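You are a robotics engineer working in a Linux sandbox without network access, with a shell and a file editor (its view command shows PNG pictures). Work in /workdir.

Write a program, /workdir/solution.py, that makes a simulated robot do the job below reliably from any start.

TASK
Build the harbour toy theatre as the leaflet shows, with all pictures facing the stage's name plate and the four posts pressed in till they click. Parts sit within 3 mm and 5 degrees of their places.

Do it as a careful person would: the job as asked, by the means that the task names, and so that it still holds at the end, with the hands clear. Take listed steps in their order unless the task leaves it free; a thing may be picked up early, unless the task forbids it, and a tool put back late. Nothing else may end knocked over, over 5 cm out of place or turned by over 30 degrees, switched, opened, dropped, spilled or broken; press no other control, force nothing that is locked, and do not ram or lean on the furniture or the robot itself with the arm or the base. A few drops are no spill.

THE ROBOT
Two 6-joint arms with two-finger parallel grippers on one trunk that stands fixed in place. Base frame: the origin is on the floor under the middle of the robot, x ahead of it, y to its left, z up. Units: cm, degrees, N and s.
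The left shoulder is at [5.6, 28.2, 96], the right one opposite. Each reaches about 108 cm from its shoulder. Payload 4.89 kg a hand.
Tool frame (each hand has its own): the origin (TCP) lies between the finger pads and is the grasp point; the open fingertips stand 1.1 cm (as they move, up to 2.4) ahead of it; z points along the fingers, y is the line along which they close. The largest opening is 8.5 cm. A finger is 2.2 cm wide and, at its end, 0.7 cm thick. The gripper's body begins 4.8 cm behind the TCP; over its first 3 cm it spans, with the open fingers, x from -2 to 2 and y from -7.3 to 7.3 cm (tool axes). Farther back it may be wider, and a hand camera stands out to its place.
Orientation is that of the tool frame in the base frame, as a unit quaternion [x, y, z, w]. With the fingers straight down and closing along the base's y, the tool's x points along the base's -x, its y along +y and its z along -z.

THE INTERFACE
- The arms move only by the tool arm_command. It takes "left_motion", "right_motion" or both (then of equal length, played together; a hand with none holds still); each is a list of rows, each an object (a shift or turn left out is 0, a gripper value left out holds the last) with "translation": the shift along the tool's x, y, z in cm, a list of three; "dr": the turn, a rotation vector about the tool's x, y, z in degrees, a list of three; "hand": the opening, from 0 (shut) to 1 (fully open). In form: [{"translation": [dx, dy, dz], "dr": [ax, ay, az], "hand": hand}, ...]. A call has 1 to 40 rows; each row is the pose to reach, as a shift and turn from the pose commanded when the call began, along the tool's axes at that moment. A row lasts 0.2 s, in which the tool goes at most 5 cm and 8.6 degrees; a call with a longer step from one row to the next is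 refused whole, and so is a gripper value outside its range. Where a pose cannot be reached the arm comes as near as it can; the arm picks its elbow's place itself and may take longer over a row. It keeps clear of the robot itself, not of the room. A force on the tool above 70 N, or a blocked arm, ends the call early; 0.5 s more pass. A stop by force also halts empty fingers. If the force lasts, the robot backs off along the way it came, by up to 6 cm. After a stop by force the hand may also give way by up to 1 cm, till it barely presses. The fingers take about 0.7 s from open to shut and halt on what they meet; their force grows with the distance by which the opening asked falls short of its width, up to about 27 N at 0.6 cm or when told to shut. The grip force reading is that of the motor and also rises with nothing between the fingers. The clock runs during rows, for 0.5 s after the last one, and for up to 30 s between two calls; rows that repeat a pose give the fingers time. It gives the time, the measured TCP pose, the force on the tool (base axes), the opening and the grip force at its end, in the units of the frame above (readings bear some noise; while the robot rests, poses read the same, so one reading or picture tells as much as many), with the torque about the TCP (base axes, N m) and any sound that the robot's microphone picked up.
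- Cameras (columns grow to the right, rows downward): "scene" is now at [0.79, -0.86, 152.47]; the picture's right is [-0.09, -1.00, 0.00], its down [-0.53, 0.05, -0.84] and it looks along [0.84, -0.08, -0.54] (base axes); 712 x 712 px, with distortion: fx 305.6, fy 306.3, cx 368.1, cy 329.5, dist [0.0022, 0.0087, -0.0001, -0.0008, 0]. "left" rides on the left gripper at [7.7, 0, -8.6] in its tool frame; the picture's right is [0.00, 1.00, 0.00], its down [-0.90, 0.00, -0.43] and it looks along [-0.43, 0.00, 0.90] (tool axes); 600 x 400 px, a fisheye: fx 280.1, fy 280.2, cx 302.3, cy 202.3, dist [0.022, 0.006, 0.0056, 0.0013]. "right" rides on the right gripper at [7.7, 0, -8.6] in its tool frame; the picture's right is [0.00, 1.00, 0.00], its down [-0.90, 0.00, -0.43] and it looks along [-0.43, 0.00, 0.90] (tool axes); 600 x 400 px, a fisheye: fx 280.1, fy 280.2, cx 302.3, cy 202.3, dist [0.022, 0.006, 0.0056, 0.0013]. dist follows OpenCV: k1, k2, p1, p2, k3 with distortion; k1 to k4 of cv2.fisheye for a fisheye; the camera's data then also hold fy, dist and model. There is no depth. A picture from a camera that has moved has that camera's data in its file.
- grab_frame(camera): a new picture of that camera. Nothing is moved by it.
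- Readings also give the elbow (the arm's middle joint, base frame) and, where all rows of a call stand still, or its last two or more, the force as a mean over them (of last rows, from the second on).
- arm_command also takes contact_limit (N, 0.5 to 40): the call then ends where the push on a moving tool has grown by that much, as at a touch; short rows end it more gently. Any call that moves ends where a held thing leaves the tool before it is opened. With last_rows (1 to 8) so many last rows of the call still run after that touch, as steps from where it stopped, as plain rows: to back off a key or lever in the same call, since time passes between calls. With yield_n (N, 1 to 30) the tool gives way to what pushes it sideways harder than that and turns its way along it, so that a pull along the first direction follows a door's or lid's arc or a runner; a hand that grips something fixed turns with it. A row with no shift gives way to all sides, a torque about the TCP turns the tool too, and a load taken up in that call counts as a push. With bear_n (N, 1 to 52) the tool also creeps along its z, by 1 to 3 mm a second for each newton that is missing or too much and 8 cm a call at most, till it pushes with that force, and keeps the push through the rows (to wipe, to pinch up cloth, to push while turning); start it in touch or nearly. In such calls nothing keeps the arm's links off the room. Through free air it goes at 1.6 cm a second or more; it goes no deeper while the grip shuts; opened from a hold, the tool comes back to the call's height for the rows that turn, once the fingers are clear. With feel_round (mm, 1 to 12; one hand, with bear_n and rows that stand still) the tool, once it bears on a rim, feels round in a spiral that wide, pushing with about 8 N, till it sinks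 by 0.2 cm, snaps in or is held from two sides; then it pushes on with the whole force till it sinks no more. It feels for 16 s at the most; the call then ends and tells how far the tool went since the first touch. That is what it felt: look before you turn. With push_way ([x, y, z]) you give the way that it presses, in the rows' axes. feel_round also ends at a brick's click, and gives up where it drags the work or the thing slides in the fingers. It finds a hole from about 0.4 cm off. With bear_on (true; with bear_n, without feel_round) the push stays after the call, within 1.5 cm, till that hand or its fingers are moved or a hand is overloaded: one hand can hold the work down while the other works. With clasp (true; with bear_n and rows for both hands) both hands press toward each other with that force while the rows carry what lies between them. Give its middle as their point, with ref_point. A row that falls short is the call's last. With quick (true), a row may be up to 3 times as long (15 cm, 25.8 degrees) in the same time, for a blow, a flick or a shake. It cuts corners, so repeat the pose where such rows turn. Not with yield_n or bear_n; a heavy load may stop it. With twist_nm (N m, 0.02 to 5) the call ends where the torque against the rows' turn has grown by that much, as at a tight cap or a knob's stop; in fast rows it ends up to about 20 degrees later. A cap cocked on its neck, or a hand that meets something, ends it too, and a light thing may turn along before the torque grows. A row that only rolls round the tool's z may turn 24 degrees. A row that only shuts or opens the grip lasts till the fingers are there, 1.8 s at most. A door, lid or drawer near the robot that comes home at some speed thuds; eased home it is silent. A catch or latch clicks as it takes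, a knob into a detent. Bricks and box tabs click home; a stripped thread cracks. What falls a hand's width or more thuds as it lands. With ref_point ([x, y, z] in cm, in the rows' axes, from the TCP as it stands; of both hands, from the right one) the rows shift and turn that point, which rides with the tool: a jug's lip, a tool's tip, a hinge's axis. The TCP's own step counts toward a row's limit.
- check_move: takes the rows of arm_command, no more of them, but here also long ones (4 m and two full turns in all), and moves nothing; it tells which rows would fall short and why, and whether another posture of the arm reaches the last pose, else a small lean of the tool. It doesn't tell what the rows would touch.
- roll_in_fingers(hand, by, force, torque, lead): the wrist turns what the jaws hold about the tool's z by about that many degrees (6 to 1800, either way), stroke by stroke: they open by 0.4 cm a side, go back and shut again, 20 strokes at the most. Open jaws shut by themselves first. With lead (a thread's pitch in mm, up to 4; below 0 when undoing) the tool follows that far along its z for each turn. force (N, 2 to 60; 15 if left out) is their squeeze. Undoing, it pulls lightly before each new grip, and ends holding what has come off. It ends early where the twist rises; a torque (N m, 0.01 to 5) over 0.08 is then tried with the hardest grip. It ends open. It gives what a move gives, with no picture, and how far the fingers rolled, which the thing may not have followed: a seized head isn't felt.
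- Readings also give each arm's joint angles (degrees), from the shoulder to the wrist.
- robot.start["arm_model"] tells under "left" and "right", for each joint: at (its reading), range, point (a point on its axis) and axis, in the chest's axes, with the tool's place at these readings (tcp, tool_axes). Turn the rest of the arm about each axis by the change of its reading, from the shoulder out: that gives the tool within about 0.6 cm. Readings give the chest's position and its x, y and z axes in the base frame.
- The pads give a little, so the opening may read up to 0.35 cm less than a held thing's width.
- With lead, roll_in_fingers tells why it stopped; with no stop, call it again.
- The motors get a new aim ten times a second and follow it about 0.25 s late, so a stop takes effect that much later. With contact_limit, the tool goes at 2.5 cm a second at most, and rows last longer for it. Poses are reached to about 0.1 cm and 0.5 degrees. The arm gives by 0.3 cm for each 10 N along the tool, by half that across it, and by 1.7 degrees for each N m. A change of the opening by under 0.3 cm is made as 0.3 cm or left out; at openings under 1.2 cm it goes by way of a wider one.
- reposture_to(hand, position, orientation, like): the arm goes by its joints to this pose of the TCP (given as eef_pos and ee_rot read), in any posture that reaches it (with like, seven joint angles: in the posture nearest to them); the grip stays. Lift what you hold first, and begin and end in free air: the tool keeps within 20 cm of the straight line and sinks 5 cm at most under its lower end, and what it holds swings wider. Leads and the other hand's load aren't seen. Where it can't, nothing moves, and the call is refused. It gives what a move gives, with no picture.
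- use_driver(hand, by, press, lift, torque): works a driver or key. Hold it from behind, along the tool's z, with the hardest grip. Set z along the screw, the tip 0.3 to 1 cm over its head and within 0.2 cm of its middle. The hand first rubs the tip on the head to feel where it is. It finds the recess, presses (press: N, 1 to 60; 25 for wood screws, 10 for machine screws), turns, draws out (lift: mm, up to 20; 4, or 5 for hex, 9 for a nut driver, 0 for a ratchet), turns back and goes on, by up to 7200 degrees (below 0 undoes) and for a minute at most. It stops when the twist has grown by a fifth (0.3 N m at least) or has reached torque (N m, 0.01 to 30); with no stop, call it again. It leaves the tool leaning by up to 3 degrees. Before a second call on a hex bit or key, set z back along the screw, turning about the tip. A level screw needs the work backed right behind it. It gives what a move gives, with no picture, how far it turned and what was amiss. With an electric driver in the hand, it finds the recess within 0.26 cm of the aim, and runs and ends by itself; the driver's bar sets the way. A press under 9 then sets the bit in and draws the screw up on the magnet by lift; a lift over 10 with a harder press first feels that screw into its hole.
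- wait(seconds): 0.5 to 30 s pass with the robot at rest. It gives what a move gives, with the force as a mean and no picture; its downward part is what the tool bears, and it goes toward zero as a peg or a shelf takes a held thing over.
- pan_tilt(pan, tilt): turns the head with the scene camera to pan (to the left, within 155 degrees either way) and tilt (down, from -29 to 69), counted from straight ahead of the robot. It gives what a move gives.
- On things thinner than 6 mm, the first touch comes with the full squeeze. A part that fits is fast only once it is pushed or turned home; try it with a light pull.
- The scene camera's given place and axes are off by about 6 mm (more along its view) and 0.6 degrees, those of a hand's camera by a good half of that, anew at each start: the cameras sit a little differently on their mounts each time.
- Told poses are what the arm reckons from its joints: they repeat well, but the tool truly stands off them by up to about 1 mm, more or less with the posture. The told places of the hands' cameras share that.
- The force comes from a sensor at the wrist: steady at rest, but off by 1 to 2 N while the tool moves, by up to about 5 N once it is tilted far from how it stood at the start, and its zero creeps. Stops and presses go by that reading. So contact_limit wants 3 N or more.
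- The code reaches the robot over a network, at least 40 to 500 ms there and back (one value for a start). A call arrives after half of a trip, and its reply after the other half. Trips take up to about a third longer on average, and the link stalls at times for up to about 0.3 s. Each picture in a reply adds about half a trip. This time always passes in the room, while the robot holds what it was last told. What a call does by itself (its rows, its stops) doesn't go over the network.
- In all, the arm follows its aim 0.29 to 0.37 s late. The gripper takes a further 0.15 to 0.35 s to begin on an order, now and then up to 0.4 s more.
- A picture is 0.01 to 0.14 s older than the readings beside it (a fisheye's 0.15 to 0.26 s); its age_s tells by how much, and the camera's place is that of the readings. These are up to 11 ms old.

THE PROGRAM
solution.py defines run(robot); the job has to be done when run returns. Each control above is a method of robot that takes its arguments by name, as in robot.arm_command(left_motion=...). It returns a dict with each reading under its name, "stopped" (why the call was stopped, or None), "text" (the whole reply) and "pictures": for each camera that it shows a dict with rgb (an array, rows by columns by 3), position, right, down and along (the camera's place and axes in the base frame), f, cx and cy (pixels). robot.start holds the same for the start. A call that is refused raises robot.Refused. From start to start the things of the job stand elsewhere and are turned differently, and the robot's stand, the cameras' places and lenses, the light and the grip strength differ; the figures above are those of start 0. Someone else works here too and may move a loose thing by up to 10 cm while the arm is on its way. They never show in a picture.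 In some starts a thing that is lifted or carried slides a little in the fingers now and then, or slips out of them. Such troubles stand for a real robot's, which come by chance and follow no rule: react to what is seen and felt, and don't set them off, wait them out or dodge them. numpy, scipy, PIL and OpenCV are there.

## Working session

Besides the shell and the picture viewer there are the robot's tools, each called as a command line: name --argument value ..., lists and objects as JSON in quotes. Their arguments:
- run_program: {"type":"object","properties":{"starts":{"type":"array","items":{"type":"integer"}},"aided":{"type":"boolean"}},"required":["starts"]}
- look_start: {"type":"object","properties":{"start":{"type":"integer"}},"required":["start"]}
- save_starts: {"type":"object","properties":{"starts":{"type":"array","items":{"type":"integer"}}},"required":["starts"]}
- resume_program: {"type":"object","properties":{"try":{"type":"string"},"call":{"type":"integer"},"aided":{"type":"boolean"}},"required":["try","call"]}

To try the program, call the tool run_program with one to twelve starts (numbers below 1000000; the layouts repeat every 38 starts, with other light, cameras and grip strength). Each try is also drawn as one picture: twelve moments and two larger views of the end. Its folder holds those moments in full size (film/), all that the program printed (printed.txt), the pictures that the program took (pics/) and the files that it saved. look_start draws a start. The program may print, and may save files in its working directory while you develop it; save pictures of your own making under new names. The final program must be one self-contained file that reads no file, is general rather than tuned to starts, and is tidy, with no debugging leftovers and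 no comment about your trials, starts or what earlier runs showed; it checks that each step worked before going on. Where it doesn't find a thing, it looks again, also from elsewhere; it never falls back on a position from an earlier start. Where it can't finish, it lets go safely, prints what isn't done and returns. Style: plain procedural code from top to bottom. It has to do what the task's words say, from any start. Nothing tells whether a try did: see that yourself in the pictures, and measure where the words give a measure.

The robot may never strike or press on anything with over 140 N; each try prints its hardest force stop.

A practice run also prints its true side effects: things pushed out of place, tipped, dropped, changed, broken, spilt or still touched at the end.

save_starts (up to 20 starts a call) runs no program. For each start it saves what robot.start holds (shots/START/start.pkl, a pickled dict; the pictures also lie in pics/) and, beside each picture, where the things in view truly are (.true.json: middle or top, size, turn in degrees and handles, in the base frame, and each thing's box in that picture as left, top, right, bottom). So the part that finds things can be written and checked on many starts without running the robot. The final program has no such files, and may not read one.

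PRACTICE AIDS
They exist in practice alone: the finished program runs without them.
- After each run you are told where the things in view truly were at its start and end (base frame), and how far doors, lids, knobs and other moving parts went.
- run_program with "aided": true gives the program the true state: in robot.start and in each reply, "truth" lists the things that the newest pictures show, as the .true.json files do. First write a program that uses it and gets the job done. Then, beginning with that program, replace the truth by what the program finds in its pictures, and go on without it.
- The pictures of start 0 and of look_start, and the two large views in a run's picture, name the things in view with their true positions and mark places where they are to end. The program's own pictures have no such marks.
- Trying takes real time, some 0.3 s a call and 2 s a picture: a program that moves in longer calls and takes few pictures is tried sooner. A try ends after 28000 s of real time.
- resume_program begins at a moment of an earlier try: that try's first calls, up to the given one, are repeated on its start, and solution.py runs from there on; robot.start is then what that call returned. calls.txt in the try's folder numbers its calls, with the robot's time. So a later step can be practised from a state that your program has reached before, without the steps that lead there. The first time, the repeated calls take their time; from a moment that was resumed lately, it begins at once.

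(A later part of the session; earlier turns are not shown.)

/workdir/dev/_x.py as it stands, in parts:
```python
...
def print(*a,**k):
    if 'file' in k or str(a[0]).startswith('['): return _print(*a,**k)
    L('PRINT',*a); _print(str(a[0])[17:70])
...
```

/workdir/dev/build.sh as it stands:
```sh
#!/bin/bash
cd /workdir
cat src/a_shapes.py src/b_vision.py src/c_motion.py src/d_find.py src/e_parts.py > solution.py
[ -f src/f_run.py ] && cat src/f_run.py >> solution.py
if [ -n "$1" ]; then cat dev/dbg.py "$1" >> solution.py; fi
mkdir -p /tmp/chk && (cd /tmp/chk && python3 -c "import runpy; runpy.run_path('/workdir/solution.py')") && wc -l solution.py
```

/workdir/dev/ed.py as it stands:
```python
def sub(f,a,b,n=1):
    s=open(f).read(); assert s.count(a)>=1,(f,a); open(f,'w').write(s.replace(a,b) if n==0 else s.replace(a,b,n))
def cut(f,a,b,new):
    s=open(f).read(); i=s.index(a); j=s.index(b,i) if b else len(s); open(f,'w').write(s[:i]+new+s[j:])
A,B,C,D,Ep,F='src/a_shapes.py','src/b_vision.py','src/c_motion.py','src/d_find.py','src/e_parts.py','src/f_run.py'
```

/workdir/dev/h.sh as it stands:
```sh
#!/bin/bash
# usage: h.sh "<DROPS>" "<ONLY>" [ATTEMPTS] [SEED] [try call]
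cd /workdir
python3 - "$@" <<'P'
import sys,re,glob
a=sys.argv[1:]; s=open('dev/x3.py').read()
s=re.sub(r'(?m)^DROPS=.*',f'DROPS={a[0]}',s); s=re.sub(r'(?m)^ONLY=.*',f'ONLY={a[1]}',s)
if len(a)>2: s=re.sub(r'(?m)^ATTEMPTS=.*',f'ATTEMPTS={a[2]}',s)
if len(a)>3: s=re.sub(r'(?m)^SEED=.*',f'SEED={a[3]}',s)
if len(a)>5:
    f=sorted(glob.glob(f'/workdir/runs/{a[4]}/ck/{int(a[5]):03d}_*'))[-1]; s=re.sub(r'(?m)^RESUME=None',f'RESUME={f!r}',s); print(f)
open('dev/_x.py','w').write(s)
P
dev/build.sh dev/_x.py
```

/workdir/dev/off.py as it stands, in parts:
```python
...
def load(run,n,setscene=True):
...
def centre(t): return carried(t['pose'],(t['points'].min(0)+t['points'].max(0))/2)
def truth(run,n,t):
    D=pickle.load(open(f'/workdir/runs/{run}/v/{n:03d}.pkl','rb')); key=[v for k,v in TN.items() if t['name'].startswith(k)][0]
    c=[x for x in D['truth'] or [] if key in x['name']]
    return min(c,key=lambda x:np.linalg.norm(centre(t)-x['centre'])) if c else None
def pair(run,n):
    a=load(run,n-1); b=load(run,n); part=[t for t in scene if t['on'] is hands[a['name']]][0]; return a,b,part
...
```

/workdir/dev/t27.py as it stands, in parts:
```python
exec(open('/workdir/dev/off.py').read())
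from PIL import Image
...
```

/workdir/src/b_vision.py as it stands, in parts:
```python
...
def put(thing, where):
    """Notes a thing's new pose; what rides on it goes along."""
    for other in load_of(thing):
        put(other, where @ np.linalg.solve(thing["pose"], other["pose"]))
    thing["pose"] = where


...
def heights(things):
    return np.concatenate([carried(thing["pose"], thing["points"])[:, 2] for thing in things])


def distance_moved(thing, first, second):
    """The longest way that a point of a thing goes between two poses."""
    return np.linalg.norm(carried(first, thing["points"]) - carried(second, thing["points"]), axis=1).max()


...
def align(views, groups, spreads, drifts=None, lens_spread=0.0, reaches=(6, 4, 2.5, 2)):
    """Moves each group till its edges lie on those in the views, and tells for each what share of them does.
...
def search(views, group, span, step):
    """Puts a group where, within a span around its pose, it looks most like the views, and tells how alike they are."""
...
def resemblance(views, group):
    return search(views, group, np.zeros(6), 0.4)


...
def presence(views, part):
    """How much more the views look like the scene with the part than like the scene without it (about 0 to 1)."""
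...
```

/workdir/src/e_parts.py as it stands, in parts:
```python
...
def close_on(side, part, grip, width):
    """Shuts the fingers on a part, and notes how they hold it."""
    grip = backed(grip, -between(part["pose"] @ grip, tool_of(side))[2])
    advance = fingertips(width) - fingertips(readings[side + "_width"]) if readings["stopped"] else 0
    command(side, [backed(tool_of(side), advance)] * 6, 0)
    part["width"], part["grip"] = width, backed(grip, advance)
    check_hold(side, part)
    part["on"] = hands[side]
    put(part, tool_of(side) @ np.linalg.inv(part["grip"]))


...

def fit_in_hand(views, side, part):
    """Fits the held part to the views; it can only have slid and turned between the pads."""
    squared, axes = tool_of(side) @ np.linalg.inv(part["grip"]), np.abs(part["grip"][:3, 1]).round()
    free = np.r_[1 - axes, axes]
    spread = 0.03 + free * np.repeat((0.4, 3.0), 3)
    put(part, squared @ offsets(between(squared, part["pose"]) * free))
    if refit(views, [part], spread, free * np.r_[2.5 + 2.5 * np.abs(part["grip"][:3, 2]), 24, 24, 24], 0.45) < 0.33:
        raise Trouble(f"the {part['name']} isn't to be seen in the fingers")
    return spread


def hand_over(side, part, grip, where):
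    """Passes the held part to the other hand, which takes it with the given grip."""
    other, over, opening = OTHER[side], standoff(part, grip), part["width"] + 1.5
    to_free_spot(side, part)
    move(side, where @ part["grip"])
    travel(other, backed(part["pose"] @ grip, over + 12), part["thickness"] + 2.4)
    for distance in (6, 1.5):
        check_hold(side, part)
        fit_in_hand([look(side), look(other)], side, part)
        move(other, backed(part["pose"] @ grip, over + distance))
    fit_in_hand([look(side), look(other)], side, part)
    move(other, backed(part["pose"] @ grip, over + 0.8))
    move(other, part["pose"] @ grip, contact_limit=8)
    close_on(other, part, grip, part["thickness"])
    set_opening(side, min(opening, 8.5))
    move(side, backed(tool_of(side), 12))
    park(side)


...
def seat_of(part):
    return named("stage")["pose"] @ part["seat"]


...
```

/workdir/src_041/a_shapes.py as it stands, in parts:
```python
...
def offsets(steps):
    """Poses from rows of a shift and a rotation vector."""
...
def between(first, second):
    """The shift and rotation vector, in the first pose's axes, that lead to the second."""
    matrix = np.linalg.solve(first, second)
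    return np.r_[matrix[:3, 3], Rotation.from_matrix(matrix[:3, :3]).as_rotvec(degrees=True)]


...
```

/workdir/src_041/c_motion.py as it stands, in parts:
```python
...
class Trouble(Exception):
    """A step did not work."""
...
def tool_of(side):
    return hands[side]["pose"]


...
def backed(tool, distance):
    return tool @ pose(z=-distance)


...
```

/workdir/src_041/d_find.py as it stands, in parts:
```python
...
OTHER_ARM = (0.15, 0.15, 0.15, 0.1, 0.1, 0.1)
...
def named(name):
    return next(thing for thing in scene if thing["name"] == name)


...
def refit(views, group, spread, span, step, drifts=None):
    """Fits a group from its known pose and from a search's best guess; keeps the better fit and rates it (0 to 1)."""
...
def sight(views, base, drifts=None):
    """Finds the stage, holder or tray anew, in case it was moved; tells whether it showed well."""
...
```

View /tmp/a.png

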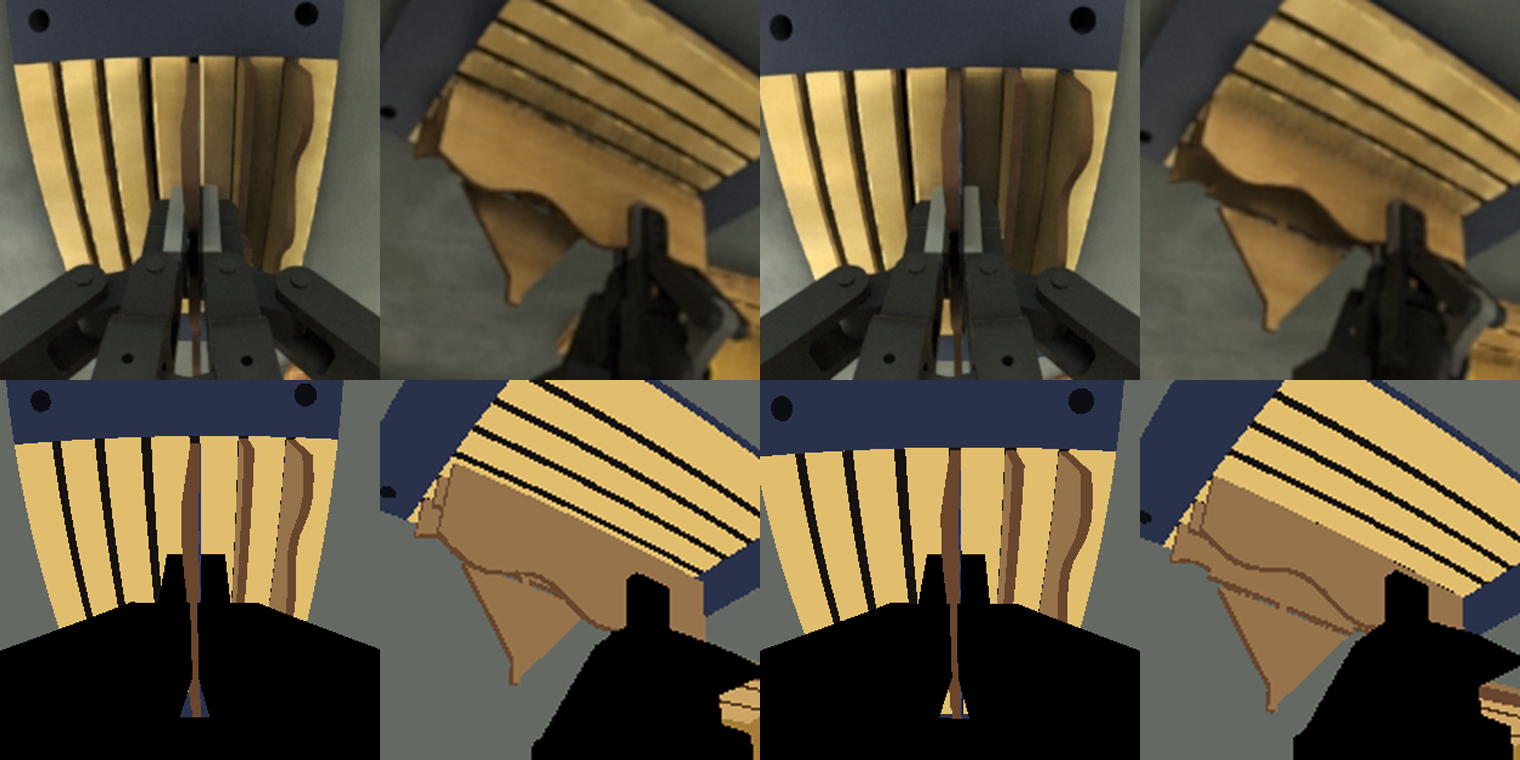

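```bash
cd /workdir && python3 - <<'E'
import re,glob,collections
rows=[]
for f in sorted(glob.glob('runs/*/log.txt')):
    if int(f[5:8])<24: continue
    L=open(f).read().split('\n'); last=None
    for l in L:
        m=re.search(r"'REFIT', '(.*?)', ([\d.-]+), \[(.*?)\]",l)
        if m and m[1] not in('stage','tray','holder') and len(m[3].split(','))==2: last=(m[1],float(m[2]),m[3])
        m=re.search(r"'MEAS', '(.*?)', 'off', \(\[(.*?)\]",l)
        if m and last:
            z=float(m[2].split(',')[2]); rows.append((last[1],last[0],'high' if z>3.6 else 'low' if z>1 else 'in',f[5:-8],last[2])); last=None
for ph in ('high','low','in'):
    r=sorted(x for x in rows if x[2]==ph); print(ph,len(r)); [print('  ',x) for x in r[:7]]
E
grep -h "to be seen in the fingers" runs/*/log.txt | wc -l; grep -l "to be seen in the fingers" runs/*/log.txt runs/*/printed.txt
```

```text
high 157
   (0.44, 'plain beam', 'high', '028_start78', '543, 544')
   (0.45, 'night sky', 'high', '028_start84', '285, 286')
   (0.45, 'night sky', 'high', '028_start85', '264, 265')
   (0.48, 'night sky', 'high', '028_start93', '261, 262')
   (0.5, 'harbour houses', 'high', '028_start84', '209, 210')
   (0.5, 'plain beam', 'high', '028_start93', '517, 518')
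   (0.5, 'plain beam', 'high', '036_start85', '512, 513')
low 165
   (0.41, 'high wave', 'low', '028_start92', '163, 164')
   (0.44, 'night sky', 'low', '028_start84', '296, 297')
   (0.47, 'high wave', 'low', '028_start92', '169, 170')
   (0.47, 'night sky', 'low', '028_start84', '299, 300')
   (0.49, 'high wave', 'low', '026_start5', '294, 295')
   (0.5, 'night sky', 'low', '028_start93', '264, 265')
   (0.53, 'night sky', 'low', '028_start84', '288, 289')
in 115
   (0.37, 'high wave', 'in', '028_start78', '172, 173')
   (0.37, 'high wave', 'in', '036_start78', '179, 180')
   (0.39, 'high wave', 'in', '028_start92', '178, 179')
   (0.47, 'high wave', 'in', '026_start5', '300, 301')
   (0.48, 'high wave', 'in', '036_start92', '175, 176')
   (0.49, 'high wave', 'in', '025_start63', '169, 170')
   (0.49, 'sailing boat', 'in', '028_start43', '137, 138')
4
runs/019_start10/log.txt
runs/042_start109/log.txt
runs/019_start10/printed.txt
runs/041_start109/printed.txt
```

```bash
cd /workdir && cat > dev/t28.py <<'E'
exec(open('/workdir/dev/off.py').read())
for run,n in (('042_start109',175),('028_start78',173),('036_start78',180),('028_start92',179),('028_start92',164),('028_start84',297),('028_start84',286),('028_start78',544)):
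    o=[]
    for rel in (False,True):
        a,b,part=pair(run,n); vs=[{**v,'relit':rel} for v in (a,b)]
        sight(vs,named('stage'),[np.zeros(6),OTHER_ARM])
        axes=np.abs(part['grip'][:3,1]).round(); free=np.r_[1-axes,axes]; spread=0.03+free*np.repeat((0.4,3.0),3); p0=part['pose']
        r=refit(vs,[part],spread,free*np.r_[2.5+2.5*np.abs(part['grip'][:3,2]),24,24,24],0.45)
        o+=[round(float(r),2),round(float(distance_moved(part,p0,part['pose'])),2),round(float(presence(vs,part)),2)]
    print(run,n,part['name'],o)
E
python3 dev/t28.py
```

```text
042_start109 175 high wave [0.24, 0.1, 0.15, 0.41, 0.09, 0.15]
028_start78 173 high wave [0.5, 0.12, 0.16, 0.44, 0.09, 0.13]
036_start78 180 high wave [0.37, 0.04, 0.14, 0.38, 0.16, 0.15]
028_start92 179 high wave [0.37, 0.11, 0.07, 0.57, 0.12, 0.06]
028_start92 164 high wave [0.46, 0.38, 0.18, 0.57, 0.53, 0.18]
028_start84 297 night sky [0.44, 0.05, 0.29, 0.63, 0.17, 0.28]
028_start84 286 night sky [0.45, 0.43, 0.38, 0.65, 0.17, 0.41]
028_start78 544 plain beam [0.44, 0.17, 0.26, 0.39, 0.13, 0.26]
```

```bash
cd /workdir && cat > /tmp/e2.py <<'E'
exec(open('dev/ed.py').read())
cut(Ep,'def fit_in_hand(','def hand_over(','''def fit_in_hand(views, side, part):
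    """Fits the held part to the views, and tells how far it may be off; it can only slide and turn between the pads.

    Where it hardly shows against what is behind it, it stays as it was last seen in this grip.
    """
    squared, axes = tool_of(side) @ np.linalg.inv(part["grip"]), np.abs(part["grip"][:3, 1]).round()
    free = np.r_[1 - axes, axes]
    known = squared @ offsets(between(squared, part["pose"]) * free)
    spread, span = 0.03 + free * np.repeat((0.4, 3.0), 3), free * np.r_[2.5 + 2.5 * np.abs(part["grip"][:3, 2]), 24, 24, 24]
    put(part, known)
    for shaded in (False, True):
        if refit([{**view, "relit": shaded} for view in views], [part], spread, span, 0.45) > 0.35:
            part["seen"] = True
            return spread
        put(part, known)
    if not part["seen"]:
        raise Trouble(f"the {part['name']} isn't to be seen in the fingers")
    return np.zeros(6)


''')
sub(Ep,'''    spread, span = 0.03 + free * np.repeat((0.4, 3.0), 3), free * np.r_[2.5 + 2.5 * np.abs(part["grip"][:3, 2]), 24, 24, 24]
''','''    spread = 0.03 + free * np.repeat((0.4, 3.0), 3)
    span = free * np.r_[2.5 + 2.5 * np.abs(part["grip"][:3, 2]), 24, 24, 24]
''')
sub(Ep,'''    part["width"], part["grip"] = width, backed(grip, advance)''','''    part.update(width=width, grip=backed(grip, advance), seen=False)''')
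E
python3 /tmp/e2.py; dev/h.sh "{}" None 6; cat runs/041_start102/printed.txt runs/041_start104/printed.txt
```

```text
2037 solution.py
Trouble with the rail 1: the right arm fell short of [ 55.  -3. 100.]: stopped in row 7 (right hand): the held thing left the tool; the commanded pose is now the measured one.
The theatre is built.
Trouble with the plain beam: the plain beam isn't in the fingers.
The theatre is built.
```

run_program --starts '[109,147]' --aided true

```text
start 109: the program ran to its end; ended at 1592 s after 556 calls; force stops 0; side effects: none; picture: runs/043_start109/film.png
truly, at the start (base frame, cm): toy theatre stage middle [84.1, -6.6, 75.0], turned 86.0 degrees; low wave flat middle [80.2, 19.8, 76.8], turned -81.0 degrees; sailing boat flat middle [87.1, 20.9, 80.5], turned -81.0 degrees; high wave flat middle [76.7, 19.2, 78.0], turned -81.0 degrees; harbour houses flat middle [83.6, 20.4, 79.9], turned -81.0 degrees; lighthouse hill flat middle [90.5, 21.5, 81.7], turned -81.0 degrees; night sky flat middle [94.0, 22.1, 82.4], turned -81.0 degrees; blue side rail middle [81.9, -36.5, 74.8], turned -91.0 degrees; blue side rail middle [87.6, -38.6, 74.8], turned 87.0 degrees; plain back beam middle [91.9, -38.5, 74.8], turned -90.0 degrees; sunburst front beam middle [96.9, -38.5, 76.6], turned -90.0 degrees; red theatre post middle [76.5, -29.5, 83.7], turned -90.0 degrees; red theatre post middle [76.5, -35.5, 83.7], turned -90.0 degrees; red theatre post middle [76.5, -41.5, 83.7], turned -90.0 degrees; red theatre post middle [76.5, -47.5, 83.7], turned -90.0 degrees; theatre frame tray middle [86.5, -38.5, 74.8], turned -90.0 degrees
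truly, at the end (base frame, cm): toy theatre stage middle [64.7, -2.0, 75.0], turned 86.0 degrees; low wave flat middle [69.9, -2.5, 77.0], turned 86.0 degrees; sailing boat flat middle [67.8, -2.3, 80.7], turned 85.0 degrees; high wave flat middle [65.7, -2.9, 78.8], turned 86.0 degrees; harbour houses flat middle [63.6, -2.0, 80.1], turned 85.0 degrees; lighthouse hill flat middle [61.5, -1.8, 81.9], turned 85.0 degrees; night sky flat middle [59.4, -1.6, 82.6], turned 85.0 degrees; blue side rail middle [63.8, -12.4, 91.5], turned -4.0 degrees; blue side rail middle [65.5, 8.5, 91.5], turned 175.0 degrees; plain back beam middle [59.0, -1.6, 92.4], turned 86.0 degrees; sunburst front beam middle [70.5, -2.5, 94.2], turned 86.0 degrees; red theatre post middle [59.7, 8.9, 84.1], turned -95.0 degrees; red theatre post middle [71.3, 8.0, 84.1], turned -95.0 degrees; red theatre post middle [58.1, -12.0, 84.1], turned 86.0 degrees; red theatre post middle [69.6, -12.9, 84.1], turned 85.0 degrees
[556] DONE

start 147: the program ran to its end; ended at 1523 s after 557 calls; force stops 0; side effects: none; picture: runs/043_start147/film.png
truly, at the start (base frame, cm): toy theatre stage middle [84.1, -6.6, 75.0], turned 86.0 degrees; low wave flat middle [80.2, 19.8, 76.8], turned -81.0 degrees; sailing boat flat middle [87.1, 20.9, 80.5], turned -81.0 degrees; high wave flat middle [76.7, 19.2, 78.0], turned -81.0 degrees; harbour houses flat middle [83.6, 20.4, 79.9], turned -81.0 degrees; lighthouse hill flat middle [90.5, 21.5, 81.7], turned -81.0 degrees; night sky flat middle [94.0, 22.1, 82.4], turned -81.0 degrees; blue side rail middle [81.9, -36.5, 74.8], turned -91.0 degrees; blue side rail middle [87.6, -38.6, 74.8], turned 87.0 degrees; plain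 back beam middle [91.9, -38.5, 74.8], turned -90.0 degrees; sunburst front beam middle [96.9, -38.5, 76.6], turned -90.0 degrees; red theatre post middle [76.5, -29.5, 83.7], turned -90.0 degrees; red theatre post middle [76.5, -35.5, 83.7], turned -90.0 degrees; red theatre post middle [76.5, -41.5, 83.7], turned -90.0 degrees; red theatre post middle [76.5, -47.5, 83.7], turned -90.0 degrees; scenery holder middle [85.4, 20.6, 74.9], turned -81.0 degrees
truly, at the end (base frame, cm): toy theatre stage middle [64.7, -1.7, 75.0], turned 86.0 degrees; low wave flat middle [69.9, -2.1, 77.0], turned 86.0 degrees; sailing boat flat middle [67.8, -1.8, 80.7], turned 86.0 degrees; high wave flat middle [65.7, -1.7, 78.2], turned 86.0 degrees; harbour houses flat middle [63.6, -1.7, 80.1], turned 86.0 degrees; lighthouse hill flat middle [61.5, -1.5, 81.9], turned 86.0 degrees; night sky flat middle [59.4, -1.3, 82.6], turned 86.0 degrees; blue side rail middle [64.0, -12.1, 91.5], turned -4.0 degrees; blue side rail middle [65.4, 8.8, 91.5], turned 176.0 degrees; plain back beam middle [58.9, -1.3, 92.4], turned 86.0 degrees; sunburst front beam middle [70.5, -2.1, 94.2], turned 86.0 degrees; red theatre post middle [59.6, 9.2, 84.1], turned -94.0 degrees; red theatre post middle [71.1, 8.4, 84.1], turned -94.0 degrees; red theatre post middle [58.2, -11.8, 84.1], turned 86.0 degrees; red theatre post middle [69.8, -12.5, 84.1], turned 87.0 degrees
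[557] DONE
```

```bash
cd /workdir && grep -n "high wave\|CHECKPOINT" runs/043_start109/log.txt | grep -v "align\|search" | cut -c1-200 | head -24; awk -F'[][]' '$2+0>=163 && $2+0<=192' runs/043_start109/log.txt | grep -v "stage\|holder" | cut -c1-200 | head -60
```

```text
185:[ 73] CHECKPOINT 0_install time 196.8 cpu 36
273:[107] CHECKPOINT 1_install time 291.6 cpu 51
367:[144] CHECKPOINT 2_install time 393.1 cpu 65
381:[149] spot_part ('SPOT', 'high wave', True, ([76.57, 19.17, 78.09]), ([-80.66,  -0.01,  -0.14]), ([76.6, 19.2, 78.0], -81.0, 0, 'ERR', 0.1))
388:[151] spot_part ('SPOT', 'high wave', True, ([76.5 , 19.08, 78.24]), ([-80.91,  -0.41,  -0.11]), ([76.6, 19.2, 78.0], -81.0, 0, 'ERR', 0.29))
395:[153] spot_part ('SPOT', 'high wave', True, ([76.4 , 19.03, 78.26]), ([-80.55,  -0.36,   0.01]), ([76.6, 19.2, 78.0], -81.0, 0, 'ERR', 0.37))
403:[161] TRUTHMOVE high wave flat [64.5, 17.3, 83.9] -81.0 0 by 12.0
418:[167] refit ('REFIT', 'high wave', 0.54, [166, 167])
420:[167] measure ('MEAS', 'high wave', 'off', ([-0.35,  0.08, 16.17, -0.13,  0.04, -0.15]), 'inhand', ([-0.31,  0.01, -0.14,  0.  ,  0.33, -0.01]))
421:[168] TRUTHMOVE high wave flat [65.7, -2.1, 80.1] 85.0 0 by 14.2
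432:[170] refit ('REFIT', 'high wave', 0.62, [169, 170])
434:[170] measure ('MEAS', 'high wave', 'off', ([ 0.1 , -0.03,  2.05, -0.09, -0.19, -0.16]), 'inhand', ([-0.25, -0.03, -0.02,  0.01,  0.05, -0.01]))
437:[172] start_in (True, 'high wave', 'off', ([ 0.05, -0.03,  0.67, -0.09, -0.19, -0.16]), 'F', [0.6, 0.14, -0.15])
449:[176] refit ('REFIT', 'high wave', 0.31, [175, 176])
454:[176] refit ('REFIT', 'high wave', 0.46, [175, 176])
456:[176] measure ('MEAS', 'high wave', 'off', ([  1.22,  -0.01,  -1.66,  -0.32, -27.17,  -0.08]), 'inhand', ([  0.9 ,   0.  ,  -1.87,  -0.  , -26.82,   0.  ]))
457:[176] push_home (False, 'high wave', 'off', ([  1.22,  -0.01,  -1.66,  -0.32, -27.17,  -0.08]), 'F', [2.12, 0.6, 3.01])
468:[179] refit ('REFIT', 'high wave', 0.37, [178, 179])
470:[179] measure ('MEAS', 'high wave', 'off', ([  3.49,  -0.04,   0.01,  -0.16, -43.95,  -0.09]), 'inhand', ([  3.19,  -0.05,  -4.5 ,   0.01, -43.72,  -0.01]))
481:[182] refit ('REFIT', 'high wave', 0.48, [181, 182])
483:[182] measure ('MEAS', 'high wave', 'off', ([-0.43,  0.13,  1.59,  0.41,  2.91,  0.18]), 'inhand', ([  3.29,   0.07,  -5.2 ,  -0.01, -41.16,   0.  ]))
486:[184] start_in (True, 'high wave', 'off', ([ 0.03, -0.01,  0.67, -0.19, -0.1 ,  0.1 ]), 'F', [-0.59, -0.58, -0.27])
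497:[187] refit ('REFIT', 'high wave', 0.42, [186, 187])
499:[187] measure ('MEAS', 'high wave', 'off', ([ 0.76, -0.05,  0.77, -0.13,  9.84,  0.02]), 'inhand', ([  3.17,  -0.03,  -3.93,   0.01, -31.19,  -0.01]))
[163] arm_command l {} [65.55, 7.45, 96.16] F [0.12, 0.38, -0.1] w 0.41    HELD [-0.2  0.  -0.2] tilt 1 t 449.0
[164] arm_command l {} [65.87, 1.19, 96.18] F [0.32, 0.86, -0.18] w 0.41    HELD [-0.2 -0.  -0.2] tilt 0 t 454.4
[165] arm_command r {} [50.96, -9.33, 99.55] F [0.24, -0.36, 1.1] w 8.53    HELD [-0.2 -0.  -0.2] tilt 0 t 459.2
[167] align ([166, 167], [('high wave', ([65.56, -2.56, 90.95, 85.21,  0.09, -0.23]))], ([0.53]))
[167] align ([166, 167], [('high wave', ([65.56, -2.56, 90.95, 85.21,  0.09, -0.23]))], ([0.53]))
[167] search high wave 0.6 [65.6  -2.27 90.82 85.22 -1.79 -0.23]
[167] align ([166, 167], [('high wave', ([65.56, -2.56, 90.95, 85.21,  0.08, -0.23]))], ([0.53]))
[167] refit ('REFIT', 'high wave', 0.54, [166, 167])
[167] measure ('MEAS', 'high wave', 'off', ([-0.35,  0.08, 16.17, -0.13,  0.04, -0.15]), 'inhand', ([-0.31,  0.01, -0.14,  0.  ,  0.33, -0.01]))
[168] TRUTHMOVE high wave flat [65.7, -2.1, 80.1] 85.0 0 by 14.2
[168] arm_command l {'contact_limit': 8} [65.99, 1.54, 81.98] F [0.46, 0.48, -0.32] w 0.41    HELD [ 0.1 -0.  -0.1] tilt 0 t 470.6
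[170] align ([169, 170], [('high wave', ([65.73, -2.19, 76.87, 85.21, -0.11, -0.23]))], ([0.6]))
[170] align ([169, 170], [('high wave', ([65.73, -2.19, 76.87, 85.21, -0.14, -0.23]))], ([0.6]))
[170] search high wave 0.6 [65.69 -2.29 76.65 85.22  0.07 -0.23]
[170] align ([169, 170], [('high wave', ([65.73, -2.2 , 76.85, 85.21,  0.09, -0.23]))], ([0.6]))
[170] refit ('REFIT', 'high wave', 0.62, [169, 170])
[170] measure ('MEAS', 'high wave', 'off', ([ 0.1 , -0.03,  2.05, -0.09, -0.19, -0.16]), 'inhand', ([-0.25, -0.03, -0.02,  0.01,  0.05, -0.01]))
[171] arm_command l {} [65.99, 1.43, 81.42] F [0.26, 0.56, 0.13] w 0.41    HELD [ 0.1  0.  -0.2] tilt 0 t 476.8
[172] arm_command l {} [65.99, 1.49, 80.6] F [0.6, 0.14, -0.15] w 0.41    HELD [ 0.   0.  -0.2] tilt 0 t 479.5
[172] start_in (True, 'high wave', 'off', ([ 0.05, -0.03,  0.67, -0.09, -0.19, -0.16]), 'F', [0.6, 0.14, -0.15])
[173] arm_command l {} [66.01, 1.48, 80.13] F [-0.95, 1.32, 7.88] w 0.41    HELD [ 0.   0.  -0.2] tilt 0 t 481.5
[174] arm_command l {} [65.97, 1.49, 80.13] F [2.12, 0.6, 3.01] w 0.41    HELD [ 0.   0.  -0.2] tilt 0 t 483.2
[176] align ([175, 176], [('high wave', ([65.69, -2.21, 75.08, 85.22, -0.32, -0.39]))], ([0.41]))
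[176] align ([175, 176], [('high wave', ([65.69, -2.21, 75.08, 85.22, -0.25, -0.39]))], ([0.35]))
[176] search high wave 0.5 [ 65.82  -0.91  73.12  85.41 -26.51  -0.43]
[176] align ([175, 176], [('high wave', ([ 65.79,  -0.72,  73.19,  85.41, -25.94,  -0.44]))], ([0.21]))
[176] refit ('REFIT', 'high wave', 0.31, [175, 176])
[176] align ([175, 176], [('high wave', ([65.71, -2.19, 75.06, 85.22, -0.32, -0.38]))], ([0.65]))
[176] align ([175, 176], [('high wave', ([65.71, -2.19, 75.07, 85.22, -0.34, -0.38]))], ([0.65]))
[176] search high wave 0.52 [ 65.82  -0.91  73.06  85.41 -26.9   -0.43]
[176] align ([175, 176], [('high wave', ([ 65.8 ,  -1.05,  73.05,  85.42, -27.23,  -0.44]))], ([0.22]))
[176] refit ('REFIT', 'high wave', 0.46, [175, 176])
[176] measure ('MEAS', 'high wave', 'off', ([  1.22,  -0.01,  -1.66,  -0.32, -27.17,  -0.08]), 'inhand', ([  0.9 ,   0.  ,  -1.87,  -0.  , -26.82,   0.  ]))
[176] push_home (False, 'high wave', 'off', ([  1.22,  -0.01,  -1.66,  -0.32, -27.17,  -0.08]), 'F', [2.12, 0.6, 3.01])
[177] arm_command l {} [65.94, 1.48, 84.4] F [0.42, 0.65, -0.42] w 0.41    HELD [1.3 0.  1.6] tilt 0 t 490.6
[179] align ([178, 179], [('high wave', ([ 65.74,  -0.85,  77.46,  85.34, -27.22,  -0.27]))], ([0.12]))
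[179] align ([178, 179], [('high wave', ([ 65.82,  -0.84,  77.26,  85.33, -27.86,  -0.26]))], ([0.19]))
[179] search high wave 0.51 [ 65.92   0.74  74.85  85.41 -40.14  -0.3 ]
[179] align ([178, 179], [('high wave', ([ 65.99,   1.11,  74.83,  85.42, -42.2 ,  -0.3 ]))], ([0.29]))
[179] refit ('REFIT', 'high wave', 0.37, [178, 179])
[179] measure ('MEAS', 'high wave', 'off', ([  3.49,  -0.04,   0.01,  -0.16, -43.95,  -0.09]), 'inhand', ([  3.19,  -0.05,  -4.5 ,   0.01, -43.72,  -0.01]))
[180] arm_command l {'contact_limit': 8} [66.17, 4.55, 83.58] F [-0.76, -1.31, -0.01] w 0.41    HELD [2.9 0.  4.5] tilt 44 t 497.7
[182] align ([181, 182], [('high wave', ([65.57, -2.27, 76.88, 85.51, -0.73,  0.28]))], ([0.23]))
[182] align ([181, 182], [('high wave', ([65.52, -2.6 , 76.35, 85.53,  3.03,  0.28]))], ([0.33]))
[182] search high wave 0.57 [65.64 -1.79 77.03 85.51 -0.04  0.28]
[182] align ([181, 182], [('high wave', ([65.54, -2.29, 76.35, 85.54,  3.07,  0.28]))], ([0.3]))
[182] refit ('REFIT', 'high wave', 0.48, [181, 182])
[182] measure ('MEAS', 'high wave', 'off', ([-0.43,  0.13,  1.59,  0.41,  2.91,  0.18]), 'inhand', ([  3.29,   0.07,  -5.2 ,  -0.01, -41.16,   0.  ]))
[183] arm_command l {} [66.33, 4.6, 83.81] F [-0.74, -0.5, -0.44] w 0.41    HELD [ 2.9 -0.1  5.2] tilt 41 t 503.1
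[184] arm_command l {} [66.25, 4.62, 83.03] F [-0.59, -0.58, -0.27] w 0.41    HELD [ 2.9 -0.   5.2] tilt 41 t 505.9
[184] start_in (True, 'high wave', 'off', ([ 0.03, -0.01,  0.67, -0.19, -0.1 ,  0.1 ]), 'F', [-0.59, -0.58, -0.27])
[185] arm_command l {} [66.24, 4.6, 82.15] F [-0.47, -0.77, 0.1] w 0.41    HELD [ 2.9 -0.1  5.1] tilt 41 t 507.9
[187] align ([186, 187], [('high wave', ([65.73, -2.44, 74.28, 85.41,  2.43, -0.24]))], ([0.29]))
[187] align ([186, 187], [('high wave', ([65.74, -2.31, 74.34, 85.4 ,  3.79, -0.24]))], ([0.32]))
[187] search high wave 0.51 [65.76 -1.77 75.95 85.39  7.51 -0.24]
[187] align ([186, 187], [('high wave', ([65.81, -1.47, 75.7 , 85.38,  8.79, -0.24]))], ([0.34]))
[187] refit ('REFIT', 'high wave', 0.42, [186, 187])
[187] measure ('MEAS', 'high wave', 'off', ([ 0.76, -0.05,  0.77, -0.13,  9.84,  0.02]), 'inhand', ([  3.17,  -0.03,  -3.93,   0.01, -31.19,  -0.01]))
[187] push_home (False, 'high wave', 'off', ([ 0.76, -0.05,  0.77, -0.13,  9.84,  0.02]), 'F', [-0.47, -0.77, 0.1])
[188] arm_command l {} [66.23, 4.62, 84.1] F [-0.88, -0.52, -0.52] w 0.41    HELD [0.8 0.  4.4] tilt 41 t 513.5
```

```bash
cd /workdir && python3 - <<'E'
import re,glob
for f in sorted(glob.glob('runs/*/log.txt')):
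    if int(f[5:8])<12: continue
    prev={}
    for l in open(f):
        m=re.search(r"^\[ *(\d+)\].*'MEAS', '(.*?)', 'off', \(\[(.*?)\]\), 'inhand', \(\[(.*?)\]",l)
        if m:
            v=[float(x) for x in m[4].split(',')]; p=prev.get(m[2],[0]*6); prev[m[2]]=v
            d=[a-b for a,b in zip(v,p)]
            if max(map(abs,d[:3]))>0.8 or max(map(abs,d[3:]))>4: print(f[5:-8],m[1],m[2],'z',m[3].split(',')[2].strip(),[round(x,1) for x in d])
E
ls -d runs/*/v | wc -l; du -sh runs; df -h /workdir | tail -1
```

```text
017_start2 429 plain beam z 0.09 [0.9, 0.0, -0.0, 0.0, 0.2, 0.0]
017_start2 432 plain beam z 2.86 [-0.9, -0.0, -0.0, 0.0, 0.1, 0.0]
018_start0 121 sailing boat z 0.51 [0.6, 0.1, 0.2, 0.0, -4.1, 0.0]
018_start3 170 harbour houses z 12.33 [0.4, -0.0, -0.8, -0.0, -3.3, 0.0]
018_start4 84 low wave z 7.77 [-0.3, -0.0, -0.5, 0.0, 4.6, -0.0]
018_start4 200 lighthouse hill z 11.19 [-2.2, -0.0, -2.1, 0.0, 6.5, -0.0]
018_start5 169 harbour houses z 12.4 [0.4, 0.0, -0.9, -0.0, -3.5, 0.0]
018_start6 150 high wave z 0.57 [0.3, 0.1, 0.3, -0.0, -4.2, -0.0]
018_start6 162 high wave z 0.58 [0.3, 0.1, 0.3, -0.0, -4.3, -0.0]
020_start15 225 lighthouse hill z 13.67 [-0.7, -0.1, -1.6, 0.0, 2.5, -0.0]
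020_start15 260 night sky z -0.04 [-0.0, 0.0, -2.1, 0.0, 0.5, 0.0]
026_start5 410 lighthouse hill z 13.06 [-1.3, 0.1, -2.3, -0.0, 4.1, -0.0]
028_start85 197 harbour houses z 12.72 [0.5, -0.1, -2.6, -0.0, -2.7, 0.0]
028_start93 127 sailing boat z 5.95 [-0.2, -0.1, -1.9, 0.0, -0.1, 0.0]
035_start85 328 night sky z 18.65 [-1.4, -0.1, -0.3, 0.0, 4.5, -0.0]
036_start85 265 night sky z 17.02 [0.4, -0.1, -1.9, 0.0, -0.2, 0.0]
036_start92 99 low wave z 5.33 [-0.1, 0.0, -0.4, 0.0, 4.3, 0.0]
043_start109 176 high wave z -1.66 [1.1, 0.0, -1.9, -0.0, -26.9, 0.0]
043_start109 179 high wave z 0.01 [2.3, -0.1, -2.6, 0.0, -16.9, -0.0]
043_start109 187 high wave z 0.77 [-0.1, -0.1, 1.3, 0.0, 10.0, -0.0]
043_start109 190 high wave z 2.74 [-0.2, 0.0, -0.1, 0.0, 6.6, 0.0]
68
13G	runs
/dev/vda        252G   15G   67G  18% /
```

```bash
cd /workdir && cat > dev/t29.py <<'E'
exec(open('/workdir/dev/off.py').read())
cases_=[]
for f in sorted(glob.glob('/workdir/runs/*/log.txt')):
    run=f.split('/')[-2]
    if int(run[:3])<25 or run[:3] in('037','038','039','040'): continue
    last=None
    for l in open(f):
        m=re.search(r"'REFIT', '(.*?)', ([\d.-]+), \[(\d+), (\d+)\]",l)
        if m: last=int(m[4])
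        m=re.search(r"'MEAS', '(.*?)', 'off', \(\[(.*?)\]",l)
        if m and last and not m[1].startswith('post') and not(run=='043_start109' and 176<last<215): cases_.append((run,last,float(m[2].split(',')[2])))
k=int(sys.argv[1]); out=[]; R=np.random.default_rng(k)
for run,n,z in cases_[k::2]:
    try: a,b,part=pair(run,n)
    except Exception as e: continue
    vs=[a,b]
    if not sight(vs,named('stage'),[np.zeros(6),OTHER_ARM]): continue
    axes=np.abs(part['grip'][:3,1]).round(); free=np.r_[1-axes,axes]; spread=0.03+free*np.repeat((0.4,3.0),3)
    known=part['pose']; align([dict(v) for v in vs],[[part]],[spread],reaches=(3,2.5,2)); ref=part['pose']; t=truth(run,n,part)
    if t is None or np.linalg.norm(centre(part)-t['centre'])>0.45: continue
    slid=ref@offsets(np.r_[R.uniform(-1.2,1.2),0,R.uniform(0.6,2.8) if part['kind']=='flat' else R.uniform(0,.5),0,R.uniform(-6,6),0])
    for kind,prior in (('still',known),('slid',slid)):
        C={}
        for rel in (0,1):
            for tag,ang,reaches in (('a',0,(3,2.5,2)),('b',0,(6,4,2.5,2)),('s24',24,(6,4,2.5,2)),('s12',12,(6,4,2.5,2))):
                c=[{**v,'relit':rel} for v in vs]; put(part,prior)
                if ang: search(c,[part],free*np.r_[2.5+2.5*np.abs(part['grip'][:3,2]),ang,ang,ang],0.45)
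                sh=align(c,[[part]],[spread],reaches=reaches)[0]
                C[rel,tag]=(sh,resemblance(c,[part]),presence(c,part),distance_moved(part,ref,part['pose']),distance_moved(part,prior,part['pose']),heights([part]).min()-seat_of(part)[2,3])
        out.append((run,n,part['name'],z,kind,C))
    pickle.dump(out,open(f'/tmp/bench{k}.pkl','wb'))
print(len(cases_),len(out))
E
export OMP_NUM_THREADS=1 OPENBLAS_NUM_THREADS=1; (python3 dev/t29.py 0 & python3 dev/t29.py 1; wait)
```

```text
Still running in the background as job /tmp/bash_jobs.1000/8663f292b2fc (pid 12018).
```

```bash
cd /workdir; cat /tmp/bash_jobs.1000/8663f292b2fc/stdout /tmp/bash_jobs.1000/8663f292b2fc/stderr; cat /tmp/bash_jobs.1000/8663f292b2fc/rc; python3 -c "
import pickle
for k in (0,1): o=pickle.load(open(f'/tmp/bench{k}.pkl','rb')); print(len(o),o[-1][:3])"; pgrep -fa t29
```

```text
160 ('036_start92', 466, 'rail 2')
156 ('036_start92', 437, 'rail 1')
```

```bash
cd /workdir; cat /tmp/bash_jobs.1000/8663f292b2fc/stdout /tmp/bash_jobs.1000/8663f292b2fc/stderr; python3 -c "
import pickle
for k in (0,1): o=pickle.load(open(f'/tmp/bench{k}.pkl','rb')); print(len(o),o[-1][:3])"; pgrep -fa t29 | wc -l
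cat > dev/t30.py <<'E'
import pickle,numpy as np
O=sum((pickle.load(open(f'/tmp/bench{k}.pkl','rb')) for k in (0,1)),[])
print(len(O))
# raw separation of true and wrong fits
for rel in (0,1):
    T=np.array([c for o in O for (r,t),c in o[5].items() if r==rel and c[3]<0.35]); W=np.array([c for o in O for (r,t),c in o[5].items() if r==rel and c[3]>0.8])
    print('relit',rel,len(T),len(W))
    for i,n in enumerate(('share','resem','pres')):
        print('  ',n,'true',np.percentile(T[:,i],[0,1,5,50]).round(2),'wrong',np.percentile(W[:,i],[50,95,99,100]).round(2))
def test(name,rule):
    r={}
    for o in O:
        c=rule(o[5]); k=o[4]; e=c[3] if c is not None else None
        r.setdefault(k,[]).append((-1 if e is None else e,o[:4]))
    print(name,{k:(len(v),'none',sum(e<0 for e,_ in v),'bad',sum(e>0.6 for e,_ in v),'mid',sum(.3<e<=0.6 for e,_ in v)) for k,v in r.items()})
    return r
def mk(rel,tags,w=(.5,.5,0),least=.35,floor=-9):
    def rule(C):
        f=[(np.dot(w,C[r,t][:3])-.01*i,C[r,t]) for r in rel for i,t in enumerate(tags) if C[r,t][5]>floor]
        if not f: return None
        b=max(f,key=lambda x:x[0]); return b[1] if b[0]>least else None
    return rule
if __name__=='__main__':
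  for rel in ((0,),(1,),(0,1)):
    for s in ('s24','s12'):
        for w in ((.5,.5,0),(.7,.3,0),(1,0,0),(.5,.25,.25)):
            test(f'{rel} {s} {w}',mk(rel,('a','b',s),w,.33))
E
python3 dev/t30.py
```

```text
234 ('043_start147', 510, 'sunburst beam')
228 ('043_start147', 451, 'rail 1')
2
462
relit 0 1387 401
   share true [0.21 0.34 0.44 0.7 ] wrong [0.29 0.52 0.58 0.66]
   resem true [0.14 0.37 0.49 0.75] wrong [0.47 0.67 0.72 0.78]
   pres true [0.05 0.1  0.14 0.42] wrong [0.11 0.39 0.45 0.55]
relit 1 1377 386
   share true [0.25 0.39 0.53 0.72] wrong [0.27 0.62 0.71 0.82]
   resem true [0.16 0.36 0.52 0.76] wrong [0.48 0.69 0.75 0.85]
   pres true [0.03 0.08 0.13 0.42] wrong [0.12 0.4  0.46 0.56]
(0,) s24 (0.5, 0.5, 0) {'still': (231, 'none', np.int64(1), 'bad', np.int64(0), 'mid', np.int64(3)), 'slid': (231, 'none', np.int64(9), 'bad', np.int64(42), 'mid', np.int64(4))}
(0,) s24 (0.7, 0.3, 0) {'still': (231, 'none', np.int64(1), 'bad', np.int64(0), 'mid', np.int64(3)), 'slid': (231, 'none', np.int64(14), 'bad', np.int64(37), 'mid', np.int64(4))}
(0,) s24 (1, 0, 0) {'still': (231, 'none', np.int64(1), 'bad', np.int64(0), 'mid', np.int64(3)), 'slid': (231, 'none', np.int64(23), 'bad', np.int64(29), 'mid', np.int64(4))}
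(0,) s24 (0.5, 0.25, 0.25) {'still': (231, 'none', np.int64(2), 'bad', np.int64(0), 'mid', np.int64(3)), 'slid': (231, 'none', np.int64(25), 'bad', np.int64(27), 'mid', np.int64(4))}
(0,) s12 (0.5, 0.5, 0) {'still': (231, 'none', np.int64(1), 'bad', np.int64(0), 'mid', np.int64(3)), 'slid': (231, 'none', np.int64(9), 'bad', np.int64(41), 'mid', np.int64(4))}
(0,) s12 (0.7, 0.3, 0) {'still': (231, 'none', np.int64(1), 'bad', np.int64(0), 'mid', np.int64(3)), 'slid': (231, 'none', np.int64(14), 'bad', np.int64(36), 'mid', np.int64(4))}
(0,) s12 (1, 0, 0) {'still': (231, 'none', np.int64(1), 'bad', np.int64(0), 'mid', np.int64(3)), 'slid': (231, 'none', np.int64(23), 'bad', np.int64(28), 'mid', np.int64(4))}
(0,) s12 (0.5, 0.25, 0.25) {'still': (231, 'none', np.int64(2), 'bad', np.int64(0), 'mid', np.int64(3)), 'slid': (231, 'none', np.int64(25), 'bad', np.int64(26), 'mid', np.int64(4))}
(1,) s24 (0.5, 0.5, 0) {'still': (231, 'none', np.int64(0), 'bad', np.int64(1), 'mid', np.int64(6)), 'slid': (231, 'none', np.int64(7), 'bad', np.int64(39), 'mid', np.int64(11))}
(1,) s24 (0.7, 0.3, 0) {'still': (231, 'none', np.int64(0), 'bad', np.int64(1), 'mid', np.int64(5)), 'slid': (231, 'none', np.int64(10), 'bad', np.int64(35), 'mid', np.int64(11))}
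(1,) s24 (1, 0, 0) {'still': (231, 'none', np.int64(1), 'bad', np.int64(1), 'mid', np.int64(6)), 'slid': (231, 'none', np.int64(18), 'bad', np.int64(27), 'mid', np.int64(11))}
(1,) s24 (0.5, 0.25, 0.25) {'still': (231, 'none', np.int64(1), 'bad', np.int64(1), 'mid', np.int64(5)), 'slid': (231, 'none', np.int64(20), 'bad', np.int64(25), 'mid', np.int64(11))}
(1,) s12 (0.5, 0.5, 0) {'still': (231, 'none', np.int64(0), 'bad', np.int64(3), 'mid', np.int64(6)), 'slid': (231, 'none', np.int64(7), 'bad', np.int64(39), 'mid', np.int64(11))}
(1,) s12 (0.7, 0.3, 0) {'still': (231, 'none', np.int64(0), 'bad', np.int64(2), 'mid', np.int64(5)), 'slid': (231, 'none', np.int64(10), 'bad', np.int64(35), 'mid', np.int64(11))}
(1,) s12 (1, 0, 0) {'still': (231, 'none', np.int64(1), 'bad', np.int64(1), 'mid', np.int64(6)), 'slid': (231, 'none', np.int64(18), 'bad', np.int64(27), 'mid', np.int64(11))}
(1,) s12 (0.5, 0.25, 0.25) {'still': (231, 'none', np.int64(1), 'bad', np.int64(2), 'mid', np.int64(5)), 'slid': (231, 'none', np.int64(20), 'bad', np.int64(25), 'mid', np.int64(11))}
(0, 1) s24 (0.5, 0.5, 0) {'still': (231, 'none', np.int64(0), 'bad', np.int64(1), 'mid', np.int64(5)), 'slid': (231, 'none', np.int64(3), 'bad', np.int64(38), 'mid', np.int64(9))}
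(0, 1) s24 (0.7, 0.3, 0) {'still': (231, 'none', np.int64(0), 'bad', np.int64(1), 'mid', np.int64(5)), 'slid': (231, 'none', np.int64(6), 'bad', np.int64(34), 'mid', np.int64(8))}
(0, 1) s24 (1, 0, 0) {'still': (231, 'none', np.int64(1), 'bad', np.int64(0), 'mid', np.int64(5)), 'slid': (231, 'none', np.int64(14), 'bad', np.int64(28), 'mid', np.int64(7))}
(0, 1) s24 (0.5, 0.25, 0.25) {'still': (231, 'none', np.int64(1), 'bad', np.int64(1), 'mid', np.int64(4)), 'slid': (231, 'none', np.int64(17), 'bad', np.int64(24), 'mid', np.int64(7))}
(0, 1) s12 (0.5, 0.5, 0) {'still': (231, 'none', np.int64(0), 'bad', np.int64(2), 'mid', np.int64(5)), 'slid': (231, 'none', np.int64(3), 'bad', np.int64(38), 'mid', np.int64(9))}
(0, 1) s12 (0.7, 0.3, 0) {'still': (231, 'none', np.int64(0), 'bad', np.int64(1), 'mid', np.int64(5)), 'slid': (231, 'none', np.int64(6), 'bad', np.int64(34), 'mid', np.int64(8))}
(0, 1) s12 (1, 0, 0) {'still': (231, 'none', np.int64(1), 'bad', np.int64(0), 'mid', np.int64(5)), 'slid': (231, 'none', np.int64(14), 'bad', np.int64(28), 'mid', np.int64(7))}
(0, 1) s12 (0.5, 0.25, 0.25) {'still': (231, 'none', np.int64(1), 'bad', np.int64(2), 'mid', np.int64(4)), 'slid': (231, 'none', np.int64(17), 'bad', np.int64(24), 'mid', np.int64(7))}
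```

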